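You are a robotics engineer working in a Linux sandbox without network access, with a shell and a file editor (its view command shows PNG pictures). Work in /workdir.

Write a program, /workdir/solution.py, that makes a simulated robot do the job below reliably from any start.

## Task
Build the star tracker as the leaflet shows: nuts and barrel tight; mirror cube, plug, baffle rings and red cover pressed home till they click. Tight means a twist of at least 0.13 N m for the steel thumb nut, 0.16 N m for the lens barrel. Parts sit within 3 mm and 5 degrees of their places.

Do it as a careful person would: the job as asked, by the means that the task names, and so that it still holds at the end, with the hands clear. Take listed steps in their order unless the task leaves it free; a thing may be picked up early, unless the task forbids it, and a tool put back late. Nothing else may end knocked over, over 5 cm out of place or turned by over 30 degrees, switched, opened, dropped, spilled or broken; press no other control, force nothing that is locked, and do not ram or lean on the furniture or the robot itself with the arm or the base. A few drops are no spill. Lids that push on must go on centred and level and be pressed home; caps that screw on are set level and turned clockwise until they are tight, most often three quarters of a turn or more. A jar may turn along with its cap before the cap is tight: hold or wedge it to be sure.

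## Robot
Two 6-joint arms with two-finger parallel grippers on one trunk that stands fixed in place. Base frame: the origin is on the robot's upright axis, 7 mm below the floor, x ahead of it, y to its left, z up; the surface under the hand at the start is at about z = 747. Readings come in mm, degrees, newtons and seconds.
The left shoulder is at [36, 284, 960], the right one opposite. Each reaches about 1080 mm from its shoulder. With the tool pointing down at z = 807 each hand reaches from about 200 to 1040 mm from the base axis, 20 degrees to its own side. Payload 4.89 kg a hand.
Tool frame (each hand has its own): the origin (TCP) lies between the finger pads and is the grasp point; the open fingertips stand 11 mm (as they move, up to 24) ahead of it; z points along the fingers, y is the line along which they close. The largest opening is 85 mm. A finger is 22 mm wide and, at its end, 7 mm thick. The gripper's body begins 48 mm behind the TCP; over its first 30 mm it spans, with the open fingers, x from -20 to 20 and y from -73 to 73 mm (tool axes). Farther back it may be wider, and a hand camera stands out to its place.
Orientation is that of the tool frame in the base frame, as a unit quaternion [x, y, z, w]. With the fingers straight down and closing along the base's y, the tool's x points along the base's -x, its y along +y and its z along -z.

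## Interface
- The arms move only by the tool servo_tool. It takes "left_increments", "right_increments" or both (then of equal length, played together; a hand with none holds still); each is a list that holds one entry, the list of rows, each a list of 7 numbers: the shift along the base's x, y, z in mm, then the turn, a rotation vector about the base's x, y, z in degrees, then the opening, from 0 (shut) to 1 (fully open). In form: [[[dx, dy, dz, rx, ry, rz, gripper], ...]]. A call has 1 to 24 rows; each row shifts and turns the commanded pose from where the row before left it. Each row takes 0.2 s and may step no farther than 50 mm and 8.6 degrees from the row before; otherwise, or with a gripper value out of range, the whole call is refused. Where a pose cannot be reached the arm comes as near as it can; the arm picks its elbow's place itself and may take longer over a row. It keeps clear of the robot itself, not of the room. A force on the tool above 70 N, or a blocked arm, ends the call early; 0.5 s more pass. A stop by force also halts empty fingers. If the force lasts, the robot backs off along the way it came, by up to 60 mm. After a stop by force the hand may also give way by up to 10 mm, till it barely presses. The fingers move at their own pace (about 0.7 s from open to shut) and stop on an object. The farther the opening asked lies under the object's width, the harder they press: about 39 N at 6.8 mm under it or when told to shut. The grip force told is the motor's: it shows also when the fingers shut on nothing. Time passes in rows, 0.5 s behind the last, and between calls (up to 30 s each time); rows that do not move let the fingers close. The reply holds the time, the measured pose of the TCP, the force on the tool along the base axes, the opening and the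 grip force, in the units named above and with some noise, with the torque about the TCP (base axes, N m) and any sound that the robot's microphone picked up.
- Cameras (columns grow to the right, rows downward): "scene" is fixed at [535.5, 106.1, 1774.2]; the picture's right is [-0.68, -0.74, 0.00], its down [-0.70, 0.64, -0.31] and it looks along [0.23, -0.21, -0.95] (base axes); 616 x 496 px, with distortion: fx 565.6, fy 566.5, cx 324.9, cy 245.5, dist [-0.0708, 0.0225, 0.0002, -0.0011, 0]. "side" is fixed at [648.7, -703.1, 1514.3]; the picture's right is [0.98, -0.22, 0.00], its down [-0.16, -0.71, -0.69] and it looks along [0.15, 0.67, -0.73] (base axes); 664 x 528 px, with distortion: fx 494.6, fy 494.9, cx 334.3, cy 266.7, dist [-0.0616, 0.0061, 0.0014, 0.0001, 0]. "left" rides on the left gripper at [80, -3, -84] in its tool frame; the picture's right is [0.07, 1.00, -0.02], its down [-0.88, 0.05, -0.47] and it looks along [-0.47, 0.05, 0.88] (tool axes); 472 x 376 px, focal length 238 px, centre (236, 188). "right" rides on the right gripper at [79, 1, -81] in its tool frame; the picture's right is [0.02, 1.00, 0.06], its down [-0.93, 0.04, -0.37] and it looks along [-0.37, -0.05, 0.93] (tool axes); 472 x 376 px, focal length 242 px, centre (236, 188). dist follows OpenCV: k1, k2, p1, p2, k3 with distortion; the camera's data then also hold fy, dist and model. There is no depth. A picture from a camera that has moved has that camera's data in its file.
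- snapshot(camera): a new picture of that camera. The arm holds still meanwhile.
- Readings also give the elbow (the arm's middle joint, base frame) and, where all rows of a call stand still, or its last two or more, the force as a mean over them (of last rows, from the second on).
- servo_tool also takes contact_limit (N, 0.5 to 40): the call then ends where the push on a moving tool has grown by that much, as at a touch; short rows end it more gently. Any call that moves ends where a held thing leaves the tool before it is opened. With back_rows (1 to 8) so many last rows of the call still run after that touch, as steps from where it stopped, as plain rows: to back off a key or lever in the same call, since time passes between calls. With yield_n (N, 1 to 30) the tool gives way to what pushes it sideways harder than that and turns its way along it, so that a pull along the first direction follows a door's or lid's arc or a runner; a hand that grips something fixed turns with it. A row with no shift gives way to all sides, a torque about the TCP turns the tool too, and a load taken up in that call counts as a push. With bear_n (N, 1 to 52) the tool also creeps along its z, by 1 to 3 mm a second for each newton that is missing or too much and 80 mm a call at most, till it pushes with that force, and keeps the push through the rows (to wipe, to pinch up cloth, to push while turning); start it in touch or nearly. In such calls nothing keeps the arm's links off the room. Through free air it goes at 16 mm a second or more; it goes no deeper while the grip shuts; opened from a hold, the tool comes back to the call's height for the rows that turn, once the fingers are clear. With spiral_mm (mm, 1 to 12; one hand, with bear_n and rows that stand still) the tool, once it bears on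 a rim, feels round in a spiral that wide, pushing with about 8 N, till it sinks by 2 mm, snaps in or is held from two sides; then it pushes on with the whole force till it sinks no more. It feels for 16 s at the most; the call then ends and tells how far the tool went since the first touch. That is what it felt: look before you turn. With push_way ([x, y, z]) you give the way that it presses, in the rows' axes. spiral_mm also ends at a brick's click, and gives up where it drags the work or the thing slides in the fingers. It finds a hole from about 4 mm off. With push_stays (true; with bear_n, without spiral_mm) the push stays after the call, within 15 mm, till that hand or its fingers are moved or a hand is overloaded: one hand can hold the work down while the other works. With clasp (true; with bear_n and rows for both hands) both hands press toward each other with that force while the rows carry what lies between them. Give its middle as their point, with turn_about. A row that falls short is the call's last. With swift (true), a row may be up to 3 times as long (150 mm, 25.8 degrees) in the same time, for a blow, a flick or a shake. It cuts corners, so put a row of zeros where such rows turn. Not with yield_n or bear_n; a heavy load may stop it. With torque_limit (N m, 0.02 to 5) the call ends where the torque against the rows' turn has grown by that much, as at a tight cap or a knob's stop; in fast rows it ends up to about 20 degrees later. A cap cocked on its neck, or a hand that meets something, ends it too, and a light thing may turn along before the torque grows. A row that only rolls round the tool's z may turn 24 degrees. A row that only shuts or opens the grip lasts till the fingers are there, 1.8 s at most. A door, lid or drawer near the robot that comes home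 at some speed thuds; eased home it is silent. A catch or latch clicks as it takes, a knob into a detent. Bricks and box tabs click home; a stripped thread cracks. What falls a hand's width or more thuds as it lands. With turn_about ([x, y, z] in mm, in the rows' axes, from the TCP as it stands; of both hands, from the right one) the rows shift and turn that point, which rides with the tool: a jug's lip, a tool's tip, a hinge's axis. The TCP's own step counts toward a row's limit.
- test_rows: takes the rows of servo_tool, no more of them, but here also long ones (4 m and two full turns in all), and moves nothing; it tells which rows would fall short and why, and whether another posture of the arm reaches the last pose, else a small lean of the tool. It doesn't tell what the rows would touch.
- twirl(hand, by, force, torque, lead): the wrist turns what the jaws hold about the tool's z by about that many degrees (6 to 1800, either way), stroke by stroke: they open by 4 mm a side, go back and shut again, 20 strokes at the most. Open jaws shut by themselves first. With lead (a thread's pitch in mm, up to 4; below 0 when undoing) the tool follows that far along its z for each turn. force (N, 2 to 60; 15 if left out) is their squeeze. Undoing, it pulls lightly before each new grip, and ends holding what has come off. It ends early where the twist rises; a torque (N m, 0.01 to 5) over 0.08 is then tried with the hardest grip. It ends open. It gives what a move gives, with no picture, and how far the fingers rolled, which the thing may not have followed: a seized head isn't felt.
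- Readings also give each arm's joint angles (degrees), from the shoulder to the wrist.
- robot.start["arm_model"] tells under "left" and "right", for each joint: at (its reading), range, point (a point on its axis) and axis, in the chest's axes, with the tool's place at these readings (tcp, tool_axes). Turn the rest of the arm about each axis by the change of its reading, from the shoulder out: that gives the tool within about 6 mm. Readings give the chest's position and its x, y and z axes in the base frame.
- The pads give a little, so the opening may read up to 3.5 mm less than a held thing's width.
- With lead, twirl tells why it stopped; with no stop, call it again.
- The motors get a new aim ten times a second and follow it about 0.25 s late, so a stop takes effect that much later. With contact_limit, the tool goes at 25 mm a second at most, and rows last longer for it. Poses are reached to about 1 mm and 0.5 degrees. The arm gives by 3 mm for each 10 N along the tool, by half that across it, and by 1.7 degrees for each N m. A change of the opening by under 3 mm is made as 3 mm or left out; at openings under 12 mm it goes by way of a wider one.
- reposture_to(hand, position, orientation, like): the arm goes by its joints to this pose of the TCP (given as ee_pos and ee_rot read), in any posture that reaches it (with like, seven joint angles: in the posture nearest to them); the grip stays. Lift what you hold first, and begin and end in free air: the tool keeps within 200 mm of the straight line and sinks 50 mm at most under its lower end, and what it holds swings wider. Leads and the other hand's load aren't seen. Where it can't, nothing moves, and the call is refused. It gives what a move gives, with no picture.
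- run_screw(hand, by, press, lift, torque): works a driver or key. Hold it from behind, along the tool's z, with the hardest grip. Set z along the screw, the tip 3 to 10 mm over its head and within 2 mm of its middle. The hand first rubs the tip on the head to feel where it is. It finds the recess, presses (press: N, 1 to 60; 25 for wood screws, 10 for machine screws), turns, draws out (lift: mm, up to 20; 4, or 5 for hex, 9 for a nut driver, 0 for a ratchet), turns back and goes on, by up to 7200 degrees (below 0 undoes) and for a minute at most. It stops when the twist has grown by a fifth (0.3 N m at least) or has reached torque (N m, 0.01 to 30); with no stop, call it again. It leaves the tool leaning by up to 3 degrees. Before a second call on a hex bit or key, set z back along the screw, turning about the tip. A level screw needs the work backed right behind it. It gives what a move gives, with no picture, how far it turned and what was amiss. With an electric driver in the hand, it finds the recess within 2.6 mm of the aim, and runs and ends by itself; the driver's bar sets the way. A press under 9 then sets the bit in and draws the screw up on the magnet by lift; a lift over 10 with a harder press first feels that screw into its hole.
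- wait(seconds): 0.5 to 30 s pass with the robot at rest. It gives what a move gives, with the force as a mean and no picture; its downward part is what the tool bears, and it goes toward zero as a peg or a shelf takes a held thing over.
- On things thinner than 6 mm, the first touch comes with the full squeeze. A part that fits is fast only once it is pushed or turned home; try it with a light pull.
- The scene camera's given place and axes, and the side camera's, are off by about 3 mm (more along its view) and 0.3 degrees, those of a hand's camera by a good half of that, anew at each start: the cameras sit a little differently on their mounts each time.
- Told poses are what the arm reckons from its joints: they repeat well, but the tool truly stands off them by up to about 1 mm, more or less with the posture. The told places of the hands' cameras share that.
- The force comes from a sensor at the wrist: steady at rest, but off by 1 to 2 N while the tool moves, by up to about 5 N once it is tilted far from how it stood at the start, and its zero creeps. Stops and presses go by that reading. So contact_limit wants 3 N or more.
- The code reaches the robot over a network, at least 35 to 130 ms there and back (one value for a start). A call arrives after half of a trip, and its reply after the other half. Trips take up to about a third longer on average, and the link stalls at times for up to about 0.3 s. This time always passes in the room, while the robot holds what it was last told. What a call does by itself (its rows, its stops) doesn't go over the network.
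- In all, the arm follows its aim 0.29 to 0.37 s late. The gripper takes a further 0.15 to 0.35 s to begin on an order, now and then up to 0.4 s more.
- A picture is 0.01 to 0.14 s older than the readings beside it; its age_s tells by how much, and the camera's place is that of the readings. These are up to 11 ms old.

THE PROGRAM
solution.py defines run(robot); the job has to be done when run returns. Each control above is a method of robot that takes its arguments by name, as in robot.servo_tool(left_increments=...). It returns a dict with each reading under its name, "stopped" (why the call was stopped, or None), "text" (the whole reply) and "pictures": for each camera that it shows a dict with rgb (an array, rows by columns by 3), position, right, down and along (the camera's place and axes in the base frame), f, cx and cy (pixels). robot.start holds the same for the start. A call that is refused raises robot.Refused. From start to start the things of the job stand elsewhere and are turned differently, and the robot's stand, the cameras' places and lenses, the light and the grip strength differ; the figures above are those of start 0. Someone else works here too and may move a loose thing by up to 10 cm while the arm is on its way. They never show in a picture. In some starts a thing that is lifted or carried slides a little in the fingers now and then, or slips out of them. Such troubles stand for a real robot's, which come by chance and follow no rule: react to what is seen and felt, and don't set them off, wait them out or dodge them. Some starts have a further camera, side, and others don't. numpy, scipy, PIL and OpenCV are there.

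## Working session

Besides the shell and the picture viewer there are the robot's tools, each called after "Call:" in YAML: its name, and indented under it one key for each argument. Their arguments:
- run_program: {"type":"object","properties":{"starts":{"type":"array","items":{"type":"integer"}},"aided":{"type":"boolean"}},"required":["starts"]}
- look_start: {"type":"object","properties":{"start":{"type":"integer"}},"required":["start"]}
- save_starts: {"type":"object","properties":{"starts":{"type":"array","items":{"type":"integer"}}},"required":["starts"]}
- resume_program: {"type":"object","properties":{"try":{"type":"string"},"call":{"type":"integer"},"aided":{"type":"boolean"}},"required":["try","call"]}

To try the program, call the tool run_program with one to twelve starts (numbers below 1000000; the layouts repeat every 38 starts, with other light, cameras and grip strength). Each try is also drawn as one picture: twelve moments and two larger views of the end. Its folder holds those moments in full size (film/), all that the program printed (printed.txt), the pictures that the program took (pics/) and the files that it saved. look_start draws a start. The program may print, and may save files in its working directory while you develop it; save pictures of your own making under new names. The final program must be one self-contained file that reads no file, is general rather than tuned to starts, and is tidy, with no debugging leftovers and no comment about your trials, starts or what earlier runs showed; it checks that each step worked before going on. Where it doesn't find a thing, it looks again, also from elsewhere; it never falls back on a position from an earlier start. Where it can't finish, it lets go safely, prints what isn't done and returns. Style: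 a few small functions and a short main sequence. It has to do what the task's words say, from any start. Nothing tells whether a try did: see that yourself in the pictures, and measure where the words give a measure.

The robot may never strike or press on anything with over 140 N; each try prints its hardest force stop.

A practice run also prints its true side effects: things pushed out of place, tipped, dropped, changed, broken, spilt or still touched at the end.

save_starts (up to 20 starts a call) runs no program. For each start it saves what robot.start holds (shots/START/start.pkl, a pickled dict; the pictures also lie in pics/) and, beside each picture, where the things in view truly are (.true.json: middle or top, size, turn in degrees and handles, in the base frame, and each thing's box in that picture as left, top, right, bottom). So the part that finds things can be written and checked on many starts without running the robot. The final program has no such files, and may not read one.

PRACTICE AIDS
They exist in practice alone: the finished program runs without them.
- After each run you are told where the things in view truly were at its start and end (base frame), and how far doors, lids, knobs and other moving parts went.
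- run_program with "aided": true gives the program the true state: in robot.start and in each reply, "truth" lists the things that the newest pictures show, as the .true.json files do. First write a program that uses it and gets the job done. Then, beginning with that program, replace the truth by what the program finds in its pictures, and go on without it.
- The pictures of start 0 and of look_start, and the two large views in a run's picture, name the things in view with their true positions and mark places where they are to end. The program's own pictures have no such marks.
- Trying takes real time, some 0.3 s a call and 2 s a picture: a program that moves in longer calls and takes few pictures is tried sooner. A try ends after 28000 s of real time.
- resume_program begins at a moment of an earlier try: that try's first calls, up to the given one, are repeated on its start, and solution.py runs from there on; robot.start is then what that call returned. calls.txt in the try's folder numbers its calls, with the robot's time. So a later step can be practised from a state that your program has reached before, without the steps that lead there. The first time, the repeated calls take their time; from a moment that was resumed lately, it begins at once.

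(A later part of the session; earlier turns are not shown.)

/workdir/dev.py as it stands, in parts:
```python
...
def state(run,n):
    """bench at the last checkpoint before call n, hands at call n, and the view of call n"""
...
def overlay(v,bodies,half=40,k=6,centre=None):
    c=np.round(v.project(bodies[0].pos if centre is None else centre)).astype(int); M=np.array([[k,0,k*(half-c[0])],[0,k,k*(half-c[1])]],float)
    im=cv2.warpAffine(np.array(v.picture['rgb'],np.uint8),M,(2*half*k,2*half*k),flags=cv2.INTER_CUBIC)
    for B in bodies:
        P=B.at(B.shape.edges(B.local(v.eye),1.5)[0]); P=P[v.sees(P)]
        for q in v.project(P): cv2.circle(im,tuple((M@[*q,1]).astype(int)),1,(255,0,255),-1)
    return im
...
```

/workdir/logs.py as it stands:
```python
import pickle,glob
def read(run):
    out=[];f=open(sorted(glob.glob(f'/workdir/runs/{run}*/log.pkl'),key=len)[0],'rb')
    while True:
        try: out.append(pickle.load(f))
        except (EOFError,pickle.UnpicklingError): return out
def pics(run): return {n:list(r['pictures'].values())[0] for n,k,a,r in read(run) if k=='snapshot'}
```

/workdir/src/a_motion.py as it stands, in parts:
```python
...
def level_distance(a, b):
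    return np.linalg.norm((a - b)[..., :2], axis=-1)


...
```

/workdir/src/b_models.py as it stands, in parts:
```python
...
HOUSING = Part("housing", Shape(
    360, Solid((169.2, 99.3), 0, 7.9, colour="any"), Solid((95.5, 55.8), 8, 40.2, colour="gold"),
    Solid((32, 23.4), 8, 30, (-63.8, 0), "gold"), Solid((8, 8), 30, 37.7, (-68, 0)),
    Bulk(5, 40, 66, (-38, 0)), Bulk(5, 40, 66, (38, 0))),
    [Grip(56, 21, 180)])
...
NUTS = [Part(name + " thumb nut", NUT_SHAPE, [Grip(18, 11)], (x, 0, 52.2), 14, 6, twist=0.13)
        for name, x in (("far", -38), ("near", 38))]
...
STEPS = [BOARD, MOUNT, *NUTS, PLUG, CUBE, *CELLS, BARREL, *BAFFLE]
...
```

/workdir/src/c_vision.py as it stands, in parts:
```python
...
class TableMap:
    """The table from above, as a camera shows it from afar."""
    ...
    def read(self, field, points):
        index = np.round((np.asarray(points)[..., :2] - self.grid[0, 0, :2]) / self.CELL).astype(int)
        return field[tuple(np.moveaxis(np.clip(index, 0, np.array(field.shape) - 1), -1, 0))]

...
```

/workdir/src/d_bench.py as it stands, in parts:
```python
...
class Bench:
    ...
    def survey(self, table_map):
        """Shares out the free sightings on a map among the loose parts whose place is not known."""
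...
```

```bash
cd /workdir && cat src/c_vision.py
```

```text
# ---------------------------------------------------------------- seeing

def white_balance(picture):
    """The gains that turn a picture's palest surfaces grey."""
    colours = np.asarray(picture["rgb"], float).reshape(-1, 3)
    colours = colours[colours.max(axis=1) < 253]
    paleness = colours.min(axis=1)
    white = np.median(colours[paleness >= np.percentile(paleness, 85)], axis=0)
    return white.mean() / white


def take_picture(robot, camera):
    picture = robot.snapshot(camera=camera)["pictures"][camera]
    return {**picture, "rgb": picture["rgb"] * white_balance(robot.start["pictures"][camera])}


class View:
    """A picture, its camera, and the bodies that stand in its way."""

    def __init__(self, picture, trim=None, screens=()):
        self.picture, self.screens = picture, list(screens)
        self.trim = np.zeros(6) if trim is None else trim
        self.told_axes = np.array([picture[k] for k in ("right", "down", "along")], float)
        self.image = cv2.GaussianBlur(np.asarray(picture["rgb"], np.float32), (0, 0), 0.6)
        self.edge_field = edge_field(self.image)

    axes = property(lambda self: Rot.from_rotvec(-self.trim[3:]).as_matrix() @ self.told_axes)
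    eye = property(lambda self: self.picture["position"] + self.trim[:3] @ self.told_axes)

    def project(self, points):
        cam = self.picture
        q = (points - self.eye) @ self.axes.T
        x, y = (q[..., i] / np.maximum(q[..., 2], 1.0) for i in (0, 1))
        if cam.get("dist") is not None:
            k1, k2, p1, p2, k3 = cam["dist"]
            r = np.minimum(x * x + y * y, 1.5)
            gain = 1 + r * (k1 + r * (k2 + r * k3))
            x, y = (x * gain + 2 * p1 * x * y + p2 * (r + 2 * x * x),
                    y * gain + 2 * p2 * x * y + p1 * (r + 2 * y * y))
        return np.stack([cam["f"] * x + cam["cx"], cam.get("fy", cam["f"]) * y + cam["cy"]], axis=-1) - 0.5

    def sample(self, pixels, image=None):
        pixels = pixels.astype(np.float32)
        return cv2.remap(self.image if image is None else image, pixels[..., 0], pixels[..., 1],
                         cv2.INTER_CUBIC, borderMode=cv2.BORDER_REPLICATE)

    def frames(self, pixels, margin=4):
        return np.all((pixels > margin) & (pixels < np.array(self.image.shape[1::-1]) - margin), axis=-1)

    def sees(self, points):
        seen = self.frames(self.project(points))
        for body in self.screens:
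            seen &= ~body.hides(points, self.eye)
        return seen


def match_edges(body, view, span):
    """For the body's visible edge points: place, pixels moved per mm, miss in pixels, contrast."""
    points, ways = body.edges(view, 1.5)
    if not len(points):
        return points, points, np.zeros(0), np.zeros(0)
    pixels = view.project(points)
    slope = np.stack([view.project(points + 0.1 * e) - pixels for e in np.eye(3)], axis=-1) / 0.1
    along = np.einsum("nij,nj->ni", slope, ways)
    along /= np.linalg.norm(along, axis=1, keepdims=True) + 1e-9
    normal = along[:, ::-1] * [1, -1]
    steps = np.arange(-span - 1.0, span + 1.01, 0.5)
    line = pixels[:, None] + steps[:, None] * normal[:, None]
    colours = np.mean([view.sample(line + k * along[:, None]) for k in (-1.2, 0, 1.2)], axis=0)
    contrast = np.linalg.norm(colours[:, 2:] - colours[:, :-2], axis=-1)
    before, here, after = contrast[:, :-2], contrast[:, 1:-1], contrast[:, 2:]
    merit = np.where((here >= before) & (here >= after), here, 0) * np.exp(-(steps[2:-2] / span) ** 2)
    best = np.arange(len(points)), merit.argmax(axis=1)
    shift = 0.25 * (after - before)[best] / np.maximum((2 * here - before - after)[best], 1e-6)
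    miss = steps[2:-2][best[1]] + np.clip(shift, -0.25, 0.25)
    return points, np.einsum("ni,nij->nj", normal, slope), miss, np.where(merit[best] > 0, here[best], 0)


def edge_weight(miss, contrast, span):
    return contrast ** 2 / (contrast ** 2 + 12.0 ** 2) / (1 + (miss / (0.25 * span)) ** 2)


def fit(body, views, shift=(3, 3, 0), tilt=(0, 0, 5), axes=np.eye(3), scale=0.0, trim=(0,) * 6,
        spans=(4, 3, 2, 2, 1.5, 1.5)):
    """Moves the body onto its edges in the views; gives the share of its edges that are there.

    shift (mm) and tilt (degrees) along the rows of `axes`, scale, and the camera's trim
    (in the same axes as the trim itself) say how uncertain each value is.
    """
    doubt = np.r_[shift, np.radians(tilt), scale, trim]
    total = np.zeros(13)
    for span in spans:
        rows, misses, contrasts = [], [], []
        for view in views:
            points, pull, miss, contrast = match_edges(body, view, span)
            arm = points - body.pos
            rows.append(np.c_[pull @ axes.T, np.cross(arm, pull) @ axes.T, (arm * pull).sum(axis=1) / body.scale,
                              -pull @ view.axes.T, -np.cross(points - view.eye, pull) @ view.axes.T])
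            misses.append(miss)
            contrasts.append(contrast)
        rows, miss, contrast = np.vstack(rows) * doubt, np.concatenate(misses), np.concatenate(contrasts)
        if len(miss) < 8:
            return 0.0
        weighted = rows.T * edge_weight(miss, contrast, span)
        step = np.linalg.solve(weighted @ rows + np.eye(13), weighted @ miss - total)
        total += step
        step *= doubt
        body.pos = body.pos + step[:3] @ axes
        body.rot = Rot.from_rotvec(step[3:6] @ axes) * body.rot
        body.scale += step[6]
        views[0].trim += step[7:]
    return float(np.mean((np.abs(miss) < 0.8) & (contrast > 6)))


def alignment(body, views):
    """How well the edges in the views run along the body's own; mere texture gives about zero."""
    marks = [0.0]
    for view in views:
        points, ways = body.edges(view, 1.5)
        if len(points):
            pixels = view.project(points)
            angles = 2 * np.arctan2(*(view.project(points + ways) - pixels).T)
            cos, sin = (view.sample(pixels[None], field)[0] for field in view.edge_field)
            marks += list(cos * np.cos(angles) + sin * np.sin(angles))
    return max(0.0, np.mean(marks))


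def best_offer(offers):
    return max(offers, key=lambda offer: offer[0], default=(0.0, None))


def best_fit(body, view, offsets=AROUND, **options):
    """Fits from several first guesses, as edges that run side by side can mislead: (support, body)."""
    guesses = [Body(body.shape, body.at(offset), body.rot, body.scale) for offset in offsets]
    return best_offer((fit(guess, [view], **options), guess) for guess in guesses)


HUES = {"red": (0, 25, 0.45), "gold": (44, 22, 0.25), "green": (138, 40, 0.25), "blue": (221, 20, 0.55),
        "purple": (268, 24, 0.35)}


def ramp(value, low, high):
    return np.clip((value - low) / (high - low), 0, 1)


def likeness(image, colour):
    """For each pixel, how well it passes for the colour (0 to 1)."""
    hue, saturation, value = cv2.split(cv2.cvtColor(np.clip(image, 1, 255) / 255, cv2.COLOR_RGB2HSV))
    saturation *= value / (value + 0.03)
    if colour in HUES:
        middle, spread, vivid = HUES[colour]
        return np.exp(-(wrap(hue - middle) / spread) ** 4) * ramp(saturation, 0.6 * vivid, 1.2 * vivid)
    shade = {"steel": ramp(value, 0.2, 0.6), "black": ramp(value, 0.6, 0.15)}.get(colour, 1.0)
    return ramp(saturation, 0.5, 0.25) * shade


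def edge_field(image):
    """Edge directions, as cosine and sine of the doubled angle; they fade where contrast is low."""
    dx, dy = (cv2.Sobel(image, cv2.CV_32F, *order, scale=1 / 8) for order in ((0, 1), (1, 0)))
    xx, yy, xy = (dx * dx).sum(axis=2), (dy * dy).sum(axis=2), (dx * dy).sum(axis=2)
    return (yy - xx) / (xx + yy + 30), -2 * xy / (xx + yy + 30)


def level_grid(centre, half, cell, z):
    steps = np.arange(-int(half / cell), int(half / cell) + 1) * cell
    return np.stack(np.meshgrid(centre[0] + steps, centre[1] + steps, [z], indexing="ij"), axis=-1)[:, :, 0]


def correlate(field, kernel):
    return cv2.filter2D(field.astype(np.float32), -1, kernel.astype(np.float32), borderType=cv2.BORDER_CONSTANT)


def peaks(field, apart, count):
    found = np.argwhere((field == ndimage.maximum_filter(field, int(apart))) & (field > 0.03))
    return [tuple(p) for p in found[np.argsort(-field[tuple(found.T)])[:count]]]


def face_kernels(face, covers, pose, cell):
    """Templates of a top face seen from above: two for its outline, one for its colour."""
    grid = level_grid((0, 0), pose.scale * face.radius + 6, cell, 0)
    points, ways = face.rim(cell / 2)
    spots = tuple((np.round(pose.at(points)[:, :2] / cell).astype(int) + len(grid) // 2).T)
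    x, y, _ = pose.rot.apply(ways).T
    kernels = np.zeros((3, *grid.shape[:2]))
    np.add.at(kernels[0], spots, (x * x - y * y) / len(x))
    np.add.at(kernels[1], spots, 2 * x * y / len(x))
    local = pose.local(grid.reshape(-1, 3)).reshape(grid.shape)
    gap = face.gap_to(local)
    inside = np.all([gap < 0] + [other.gap_to(local) > 0 for other in covers], axis=0)
    around = (gap > 2) & (gap < 6)
    kernels[2] = inside / max(1, inside.sum()) - (face.colour != "mirror") * 0.6 * around / around.sum()
    return kernels


def score_maps(shape, view, grid, scale, cell, blend=False):
    """Yields each yaw with the shape's score all over the grid; blended, one score for all yaws."""
    faces, layers = shape.faces, []
    for face in faces:
        pixels = view.project(grid + scale * face.high * UP)
        image = view.sample(pixels)
        layers.append(np.array([*edge_field(image), likeness(image, face.colour)]) * view.frames(pixels, 1))
    yaws = np.arange(0, shape.period or 1, max(4.0, np.degrees(1.5 * cell / shape.radius)))
    templates = [[face_kernels(face, faces[i + 1:], Body(shape, np.zeros(3), turn(yaw), scale), cell)
                  for i, face in enumerate(faces)] for yaw in yaws[::1 + blend]]
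    if blend:
        templates = [[np.mean(kernels, axis=0) for kernels in zip(*templates)]]
    for yaw, template in zip(yaws, templates):
        terms = []
        for face, layer, kernels in zip(faces, layers, template):
            terms.append(correlate(layer[0], kernels[0]) + correlate(layer[1], kernels[1]) + 0.2 * blend)
            if face.colour != "any":
                terms.append(correlate(layer[2], kernels[2]))
        yield yaw, np.prod(np.clip(terms, 0.02, 1), axis=0) ** (1 / len(terms))


def search(shape, view, centres, slack, floor, scale, cell, count=1):
    """The likeliest places, within `slack` of the centres, of a shape standing on `floor`: (score, body)."""
    half = shape.radius + slack + 6
    grid = np.vstack([level_grid(centre, half, cell, floor) for centre in centres])
    best, best_yaw = 0, 0
    for yaw, score in score_maps(shape, view, grid, scale, cell):
        best, best_yaw = np.maximum(best, score), np.where(score > best, yaw, best_yaw)
    best = best * np.tile(np.abs(level_grid((0, 0), half, cell, 0)).max(axis=-1) <= slack, (len(centres), 1))
    return [(float(best[p]), Body(shape, grid[p], turn(best_yaw[p]), scale)) for p in peaks(best, 24 / cell, count)]


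def attitudes(shape):
    """The ways in which a shape may come to lie: any for a round one, else leaning by up to 40 degrees."""
    leans = [Rot.from_rotvec(np.arccos(z) * heading(137.5 * i)) for i, z in enumerate(np.linspace(1, -1, 140))
             if z > 0.75 or not shape.period]
    return [lean * turn(yaw) for lean in leans for yaw in np.arange(0, shape.period or 1, min(20, 600 / shape.radius))]


def edge_bins(view):
    """For each pixel and each of eight directions, how clearly an edge nearby runs that way."""
    cos, sin = view.edge_field
    bins = np.dstack([np.maximum(0, cos * np.cos(a) + sin * np.sin(a)) ** 2 for a in np.arange(8) * np.pi / 4])
    bins = cv2.GaussianBlur(cv2.dilate(bins, np.ones((5, 5))), (0, 0), 1.5)
    return bins - 0.5 * bins.mean(axis=-1, keepdims=True)


def wall_points(body):
    """A few points inside the wall of a body's first solid, which show its colour from any side."""
    foot, top = np.split(body.at(body.shape.solids[0].skin()), 2)
    return 0.45 * (foot + top)[::len(top) // 6] + 0.1 * body.middle


def colour_match(body, views):
    wall = wall_points(body)
    colours = np.hstack([view.sample(view.project(wall)[None])[:, view.sees(wall)] for view in views])
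    return likeness(colours, body.shape.solids[0].colour).mean() if colours.size else 0.0


def rough_scores(body, shifts, view, bins, colours):
    """How well the body's edges and colour suit a view after each of the shifts."""
    def cells(points):
        pixels = view.project(points + shifts[:, None]).round().astype(int)
        return tuple(np.clip(pixels[..., 1 - i], 0, colours.shape[i] - 1) for i in (0, 1))

    points, ways = body.shape.edges(body.local(view.eye), 3)
    chosen = np.linspace(0, len(points) - 1, 32).astype(int)
    points, ways = body.at(points[chosen]), body.rot.apply(ways[chosen])
    across, down = (view.project(points + ways) - view.project(points)).T
    edges = bins[(*cells(points), (np.arctan2(across, down) * 8 / np.pi).round().astype(int) % 8)].mean(axis=1)
    colour = colours[cells(wall_points(body))].mean(axis=1)
    return edges * (0.3 + colour) * view.frames(view.project(body.middle + shifts))


def search_tumbled(shape, views, spots, scale, count):
    """The likeliest poses of a shape that lies in any attitude, its lowest point level with one of the spots."""
    fields = [(view, edge_bins(view), likeness(view.image, shape.solids[0].plan.colour)) for view in views]
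    centre, bodies = spots.mean(axis=0), [Body(shape, np.zeros(3), rot, scale) for rot in attitudes(shape)]
    for body in bodies:
        body.pos = centre - np.r_[body.middle[:2], body.skin[:, 2].min()]
    scores = np.array([sum(rough_scores(body, spots - centre, *field) for field in fields) for body in bodies])
    for _ in range(count):
        i, j = np.unravel_index(scores.argmax(), scores.shape)
        yield bodies[i].carried(spots[j] - centre, turn(0))
        close = np.linalg.norm(spots - spots[j], axis=1) < 16
        scores[:, close] *= 0.96
        scores[i, close] = 0


def knurl_strength(barrel, views):
    """How much the brightness ripples where a barrel in this pose has its knurl."""
    ripples = [0.0]
    for view, height in product(views, np.linspace(KNURL.low, KNURL.high, 3)):
        ring = barrel.at(KNURL.rim(0.7)[0] + height * UP)
        shade = view.sample(view.project(ring)[None])[0].mean(axis=-1)
        ripples += list(np.abs(np.diff(shade, 2))[(view.sees(ring) & ~barrel.hides(ring, view.eye))[1:-1]])
    return np.mean(ripples)


def large_patches(mask, share):
    """The patches of a mask that have at least this share of the largest one's area."""
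    labels, _ = ndimage.label(mask)
    areas = np.bincount(labels.ravel())
    areas[0] = 0
    return (areas >= max(1, share * areas.max()))[labels]


def hull_of(mask):
    filled = np.zeros(mask.shape, np.uint8)
    if mask.any():
        cv2.fillConvexPoly(filled, cv2.convexHull(np.argwhere(mask)[:, ::-1]), 1)
    return filled > 0


class TableMap:
    """The table from above, as a camera shows it from afar."""
    CELL = 1.8

    def __init__(self, view, height):
        self.view, self.grid = view, level_grid((840, 0), 900, self.CELL, height)[260:-260]
        pixels = view.project(self.grid)
        image = np.clip(view.sample(pixels), 0, 255) * view.frames(pixels, 1)[..., None]
        red, green, blue = cv2.split(np.log(cv2.GaussianBlur(image, (0, 0), 1.0) + 1))
        tint = np.dstack([red - green, 1.6 * (blue - green)])
        mat = np.median(tint[(red < green - 0.1) & (blue < green + 0.08)], axis=0)
        alike = (np.linalg.norm(tint - mat, axis=-1) < 0.45 * np.linalg.norm(mat)) & (tint[..., 1] < mat[1] + 0.3)
        self.bare = large_patches(ndimage.binary_opening(alike, iterations=2), 0.05)
        self.top = hull_of(self.bare)
        pale = self.top & ~self.bare & (np.abs(blue - red) < 0.5) & (red > np.median(green[self.bare]) - 0.2)
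        pale = ndimage.binary_fill_holes(ndimage.binary_closing(pale, iterations=3))
        self.leaflet = hull_of(large_patches(ndimage.binary_opening(pale, iterations=8), 1.0))
        self.to_edge, self.to_leaflet = self.distance_to(~self.top), self.distance_to(self.leaflet)

    def distance_to(self, mask):
        return cv2.distanceTransform((~mask).astype(np.uint8), cv2.DIST_L2, 5) * self.CELL

    def read(self, field, points):
        index = np.round((np.asarray(points)[..., :2] - self.grid[0, 0, :2]) / self.CELL).astype(int)
        return field[tuple(np.moveaxis(np.clip(index, 0, np.array(field.shape) - 1), -1, 0))]

    def trays(self, housing):
        beside = housing.gaps(self.grid.reshape(-1, 3))[0].min(axis=0).reshape(self.bare.shape)
        covered = self.top & ~self.bare & ~self.leaflet & (beside > 10)
        labels, count = ndimage.label(ndimage.binary_opening(ndimage.binary_fill_holes(covered), iterations=10))
        boxes = [cv2.minAreaRect(self.grid[labels == i + 1][:, :2].astype(np.float32)) for i in range(count)]
        return [Body(tray_shape(np.array(sides) - 1), [*middle, housing.pos[2]], turn(yaw))
                for middle, sides, yaw in boxes if min(sides) > 140]

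    def find(self, shape, floor, scale):
        """The likeliest places of a shape on the table: (score, body)."""
        grid = self.grid * [1, 1, 0] + floor * UP
        _, rough = next(score_maps(shape, self.view, grid, scale, self.CELL, blend=True))
        rough *= (self.distance_to(self.top) < 15) & ~self.leaflet
        spots = [grid[peak] for peak in peaks(rough, 24 / self.CELL, 12 if shape.radius > 40 else 36)]
        slack, cell = 6 + shape.radius / 6, 1.2 + shape.radius / 80
        return search(shape, self.view, spots, slack, floor, scale, cell, len(spots)) if spots else []
```

```bash
cd /workdir && ls runs/032_start169/pics | head -20; cat drops4.py; cat > /tmp/t.py <<'E'
exec(open('dev.py').read())
b,h,v=state('032_start169',48)
v=b.map.view
im=overlay(v,list(b.bodies.values()),half=130,k=4,centre=np.array([800,-100,745.]))
cv2.imwrite('/tmp/m1.png',im[...,::-1])
E
python3 /tmp/t.py
```

```text
000_left.json
000_left.png
000_right.json
000_right.png
000_scene.json
000_scene.png
000_side.json
000_side.png
004_scene.json
004_scene.png
007_left.json
007_left.png
010_side.json
010_side.png
013_left.json
013_left.png
016_left.json
016_left.png
019_left.json
019_left.png

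_measure_housing,_places=measure_housing,Bench.places_to_look
def measure_housing(bench,view,body):
    s,B=_measure_housing(bench,view,body); say('MEASURE',short(body),short(B),s); DROPPED.append('m')
    return s*(DROPPED.count('m')>2),B
def places(self,part):
    if 'p' in DROPPED: return _places(self,part)
    DROPPED.append('p'); P=list(_places(self,part)); say('PLACES',np.array(P)[:,:2].round().tolist()); return P[-6:]+P[:-6]
Bench.places_to_look=places
```

View /tmp/m1.png

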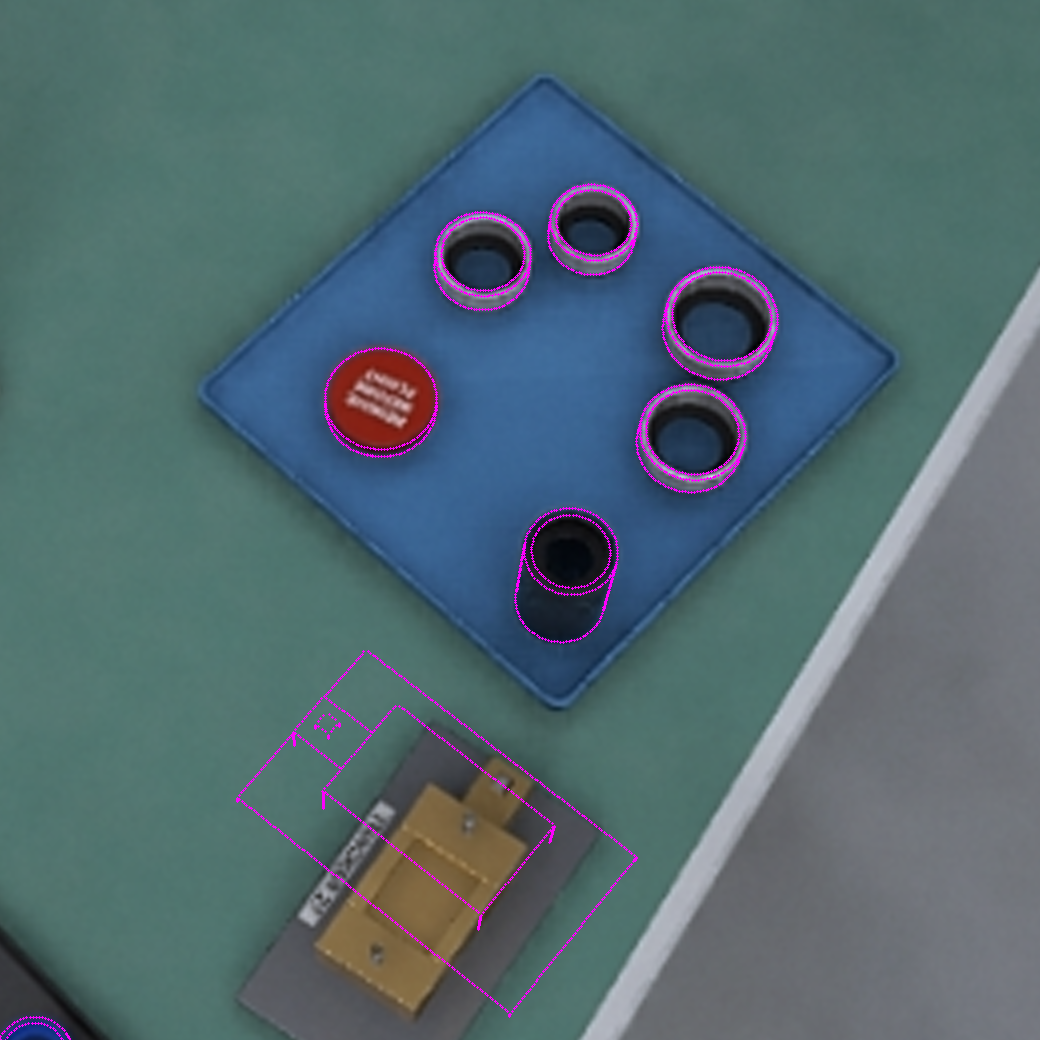

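```bash
cd /workdir && nproc && cat > t22.py <<'E'
exec(open('dev.py').read())
from multiprocessing import Pool
import io,contextlib
def job(a):
    run,n=a
    try:
        b,h,v=state(run,n)
    except Exception as e: return f'{run} {n} ERR {e}'
    if not b.surveyed or HOUSING.name not in b.bodies: return None
    old=dict(b.bodies)
    b.to_do=[p for p in STEPS if p.name in [q.name for q in b.to_do]]
    cur=b.to_do[0]
    b.bodies={HOUSING.name:b.housing}
    with contextlib.redirect_stdout(io.StringIO()):
        b.survey(TableMap(v,b.table+8))
    out=[]
    for p in b.to_do[1:]:
        if p.name not in b.bodies: out.append(p.name+' MISSING')
        elif p.name in old:
            d=min(level_distance(b.bodies[p.name].pos,old[q.name].pos) for q in (NUTS if p in NUTS else [p]) if q.name in old)
            if d>6: out.append(f'{p.name} {d:.0f} {b.bodies[p.name].pos[:2].round()}')
    return f'{run} {n} at {cur.name}: {out}'
if __name__=='__main__':
    jobs=[]
    for d in sorted(glob.glob('runs/026_*')+glob.glob('runs/029_*')+glob.glob('runs/030_*')+glob.glob('runs/032_*')):
        run=d.split('/')[1]
        ns=[n for n,k,a,r in read(run) if k=='snapshot' and a['camera']=='scene' and n>50]
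        jobs+=[(run,n) for n in ns[:4]]
    print(len(jobs),flush=True)
    with Pool(4) as P:
        for r in P.imap(job,jobs):
            if r: print(r,flush=True)
E
timeout 560 python3 t22.py 2>&1 | grep -v "^\[" | cut -c1-220
```

```text
2
43
030_start156 173 at near thumb nut: ['purple lens cell 9 [728. 225.]', 'blue lens cell 132 [710. 290.]', 'red lens cell 174 [724. 423.]', 'small baffle ring 168 [ 777. -304.]', 'large baffle ring 165 [ 858. -160.]', 'lar
030_start156 567 at small baffle ring: ['large baffle ring 160 [ 858. -162.]', 'largest baffle ring 92 [ 925. -221.]']
030_start156 586 at small baffle ring: ['large baffle ring 160 [ 856. -162.]', 'largest baffle ring 92 [ 925. -221.]']
030_start157 72 at detector board: ['green lens cell 56 [775. 382.]', 'red lens cell 218 [797. 432.]', 'lens barrel 11 [ 806. -184.]', 'smallest baffle ring 174 [ 800. -281.]', 'small baffle ring 176 [ 979. -284.]', 'lar
030_start157 91 at detector board: ['green lens cell 54 [775. 384.]', 'red lens cell 218 [797. 432.]', 'lens barrel 11 [ 805. -184.]', 'smallest baffle ring 174 [ 800. -281.]', 'small baffle ring 176 [ 979. -284.]', 'lar
030_start157 455 at lens barrel: ['smallest baffle ring 174 [ 800. -281.]', 'small baffle ring 177 [ 979. -286.]', 'large baffle ring 115 [ 937. -180.]']
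030_start157 621 at smallest baffle ring: ['small baffle ring 177 [ 979. -286.]', 'large baffle ring 115 [ 937. -180.]']
030_start158 254 at plug: ['mirror cube 119 [804. 349.]', 'purple lens cell 39 [840. 251.]', 'green lens cell 93 [865. 280.]', 'small baffle ring 160 [ 851. -365.]', 'large baffle ring 248 [ 692. -338.]', 'largest baffle
030_start158 311 at mirror cube: ['purple lens cell 39 [838. 252.]', 'green lens cell 93 [865. 280.]', 'small baffle ring 160 [ 851. -364.]', 'large baffle ring 248 [ 692. -338.]', 'largest baffle ring 181 [ 889. -189.]'
030_start158 349 at purple lens cell: ['green lens cell 886 [865. 280.]', 'small baffle ring 160 [ 851. -365.]', 'large baffle ring 248 [ 692. -338.]', 'largest baffle ring 181 [ 889. -189.]']
030_start158 521 at small baffle ring: ['large baffle ring 249 [ 691. -338.]', 'largest baffle ring 182 [ 889. -187.]']
030_start159 203 at near thumb nut: ['blue lens cell 219 [817. 500.]', 'red lens cell 60 [793. 448.]', 'lens barrel 67 [ 775. -164.]', 'smallest baffle ring 114 [ 885. -279.]', 'small baffle ring 135 [ 770. -209.]', 'lar
030_start159 213 at near thumb nut: ['blue lens cell 219 [817. 500.]', 'red lens cell 60 [793. 448.]', 'lens barrel 67 [ 775. -164.]', 'smallest baffle ring 114 [ 885. -279.]', 'small baffle ring 135 [ 770. -209.]', 'lar
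030_start159 407 at blue lens cell: ['red lens cell 60 [793. 448.]', 'lens barrel 65 [ 777. -162.]', 'smallest baffle ring 114 [ 885. -279.]', 'small baffle ring 135 [ 770. -209.]', 'largest baffle ring 68 [ 770. -265.]'
030_start159 417 at blue lens cell: ['red lens cell 60 [793. 448.]', 'lens barrel 67 [ 775. -164.]', 'smallest baffle ring 114 [ 885. -279.]', 'small baffle ring 135 [ 770. -209.]', 'largest baffle ring 68 [ 770. -265.]'
030_start160 69 at detector board: ['near thumb nut 46 [824.  58.]', 'blue lens cell 92 [894.  50.]', 'smallest baffle ring 130 [ 779. -542.]', 'small baffle ring 166 [ 642. -450.]', 'largest baffle ring 99 [ 649. -551.]
030_start160 81 at detector board: ['near thumb nut 46 [824.  58.]', 'blue lens cell 92 [894.  50.]', 'smallest baffle ring 130 [ 779. -542.]', 'small baffle ring 165 [ 642. -450.]', 'largest baffle ring 99 [ 649. -551.]
030_start160 436 at blue lens cell: ['smallest baffle ring 130 [ 779. -542.]', 'small baffle ring 165 [ 642. -450.]', 'largest baffle ring 101 [ 649. -551.]', 'red cover 7 [ 808. -362.]']
030_start160 552 at smallest baffle ring: ['small baffle ring 165 [ 642. -450.]', 'largest baffle ring 101 [ 649. -551.]']
030_start161 316 at purple lens cell: ['green lens cell 104 [739. 401.]', 'blue lens cell 116 [763. 301.]', 'smallest baffle ring 129 [ 781. -274.]', 'small baffle ring 125 [ 907. -302.]', 'large baffle ring 15 [ 829. -1
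030_start161 326 at purple lens cell: ['green lens cell 104 [739. 401.]', 'blue lens cell 116 [763. 301.]', 'smallest baffle ring 129 [ 781. -274.]', 'small baffle ring 125 [ 907. -302.]', 'large baffle ring 15 [ 829. -1
030_start161 473 at smallest baffle ring: ['small baffle ring 125 [ 907. -302.]', 'large baffle ring 13 [ 829. -177.]', 'largest baffle ring 82 [ 793. -355.]']
030_start162 70 at detector board: ['near thumb nut 103 [699. -13.]', 'green lens cell 66 [786. -54.]', 'smallest baffle ring 137 [ 827. -625.]', 'small baffle ring 134 [ 831. -488.]', 'large baffle ring 159 [ 702. -527.
030_start162 82 at detector board: ['near thumb nut 103 [699. -13.]', 'green lens cell 66 [786. -54.]', 'smallest baffle ring 137 [ 827. -625.]', 'small baffle ring 134 [ 831. -488.]', 'large baffle ring 159 [ 702. -527.
030_start162 418 at green lens cell: ['smallest baffle ring 137 [ 827. -625.]', 'small baffle ring 134 [ 831. -488.]', 'large baffle ring 159 [ 702. -527.]']
030_start162 608 at smallest baffle ring: ['small baffle ring 134 [ 831. -488.]', 'large baffle ring 159 [ 702. -527.]']
030_start163 72 at detector board: ['near thumb nut 14 [787. 180.]', 'mirror cube 117 [755. 214.]', 'blue lens cell 67 [872. 225.]', 'small baffle ring 167 [ 898. -360.]', 'large baffle ring 71 [ 905. -290.]', 'largest b
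030_start163 83 at detector board: ['near thumb nut 14 [787. 180.]', 'mirror cube 117 [755. 214.]', 'blue lens cell 67 [872. 225.]', 'small baffle ring 167 [ 898. -360.]', 'large baffle ring 71 [ 905. -290.]', 'largest b
030_start163 325 at mirror cube: ['blue lens cell 398 [872. 225.]', 'small baffle ring 167 [ 898. -360.]', 'large baffle ring 71 [ 905. -290.]', 'largest baffle ring 97 [ 896. -193.]']
030_start163 412 at blue lens cell: ['small baffle ring 167 [ 898. -360.]', 'large baffle ring 71 [ 905. -290.]', 'largest baffle ring 97 [ 896. -193.]']
032_start164 88 at lens mount: ['plug 10 [724. 438.]', 'mirror cube 72 [750. 329.]']
032_start164 164 at far thumb nut: ['near thumb nut 56 [753. 327.]', 'plug 10 [724. 438.]', 'mirror cube 165 [777. 239.]']
032_start164 494 at blue lens cell: []
032_start165 79 at detector board: []
032_start166 384 at lens barrel: []
032_start167 344 at blue lens cell: []
032_start168 429 at smallest baffle ring: []
032_start169 287 at green lens cell: ['lens barrel 89 [ 834. -124.]']
032_start169 373 at blue lens cell: ['lens barrel 93 [ 836. -128.]']
032_start169 458 at blue lens cell: ['lens barrel 93 [ 836. -128.]']
032_start169 533 at blue lens cell: ['lens barrel 93 [ 836. -128.]']
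032_start170 81 at detector board: []
032_start171 106 at far thumb nut: []
```

```bash
cd /workdir && cat logs.py; cat > /tmp/t.py <<'E'
exec(open('dev.py').read())
ims=[]
for run,n in (('030_start157',72),('032_start164',164)):
    b,h,v=state(run,n)
    ims.append(overlay(v,list(b.bodies.values()),half=230,k=2,centre=np.array([820,50,745.])))
cv2.imwrite('/tmp/m1.png',np.hstack(ims)[...,::-1])
E
python3 /tmp/t.py; cat drops3.py
```

```text
import pickle,glob
def read(run):
    out=[];f=open(sorted(glob.glob(f'/workdir/runs/{run}*/log.pkl'),key=len)[0],'rb')
    while True:
        try: out.append(pickle.load(f))
        except (EOFError,pickle.UnpicklingError): return out
def pics(run): return {n:list(r['pictures'].values())[0] for n,k,a,r in read(run) if k=='snapshot'}

_set_down,_push_plug=set_down,push_plug
def set_down(bench,hand,spot,yaw):
    if hand.part is not HOUSING or 'housing' in DROPPED: return _set_down(bench,hand,spot,yaw)
    DROPPED.append('housing'); rng=np.random.default_rng(int(bench.robot.start['left_ee_pos'][0]*100))
    rim=np.array([p for t in bench.trays for p in t.at(t.shape.solids[0].rim(10)[0]) if hand.reaches(p+120*UP,hand.rot,40)])
    p=rim[np.argsort(level_distance(rim,(hand.pos+spot)/2))[rng.integers(12)]]
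    w=(spot-p)*[1,1,0]; p=p+w/np.linalg.norm(w)*rng.uniform(5,40)
    rot=tool(hand.posture(p,DOWN)[1]+rng.uniform(-90,90))
    pos=np.r_[p[:2],hand.pos[2]]; pos[2]+=12-bench.headroom(pos+rot.apply(hand.points()))
    bench.travel(hand,pos,rot); hand.jaws(hand.width+10)
    raise Trouble('the DROP housing')
def push_plug(bench,hand,way):
    if 'weak' in DROPPED: return _push_plug(bench,hand,way)
    DROPPED.append('weak'); press=hand.press
    hand.press=lambda f,*a,**k: press(f,*a,**k) if f<20 else None
    try: _push_plug(bench,hand,way)
    finally: del hand.press
_map_parts=map_parts
def map_parts(bench,housing):
    _map_parts(bench,housing); B=bench.bodies; rng=np.random.default_rng(int(bench.robot.start['left_ee_pos'][0]*100))
    for names in ([p.name for p in [BOARD,CUBE,NUTS[1],*CELLS]],[p.name for p in RINGS]):
        a,b,c=rng.choice(names,3,replace=False); B[a].pos,B[b].pos,B[c].pos=B[b].pos,B[c].pos,B[a].pos; say('MIXED',a,b,c)
```

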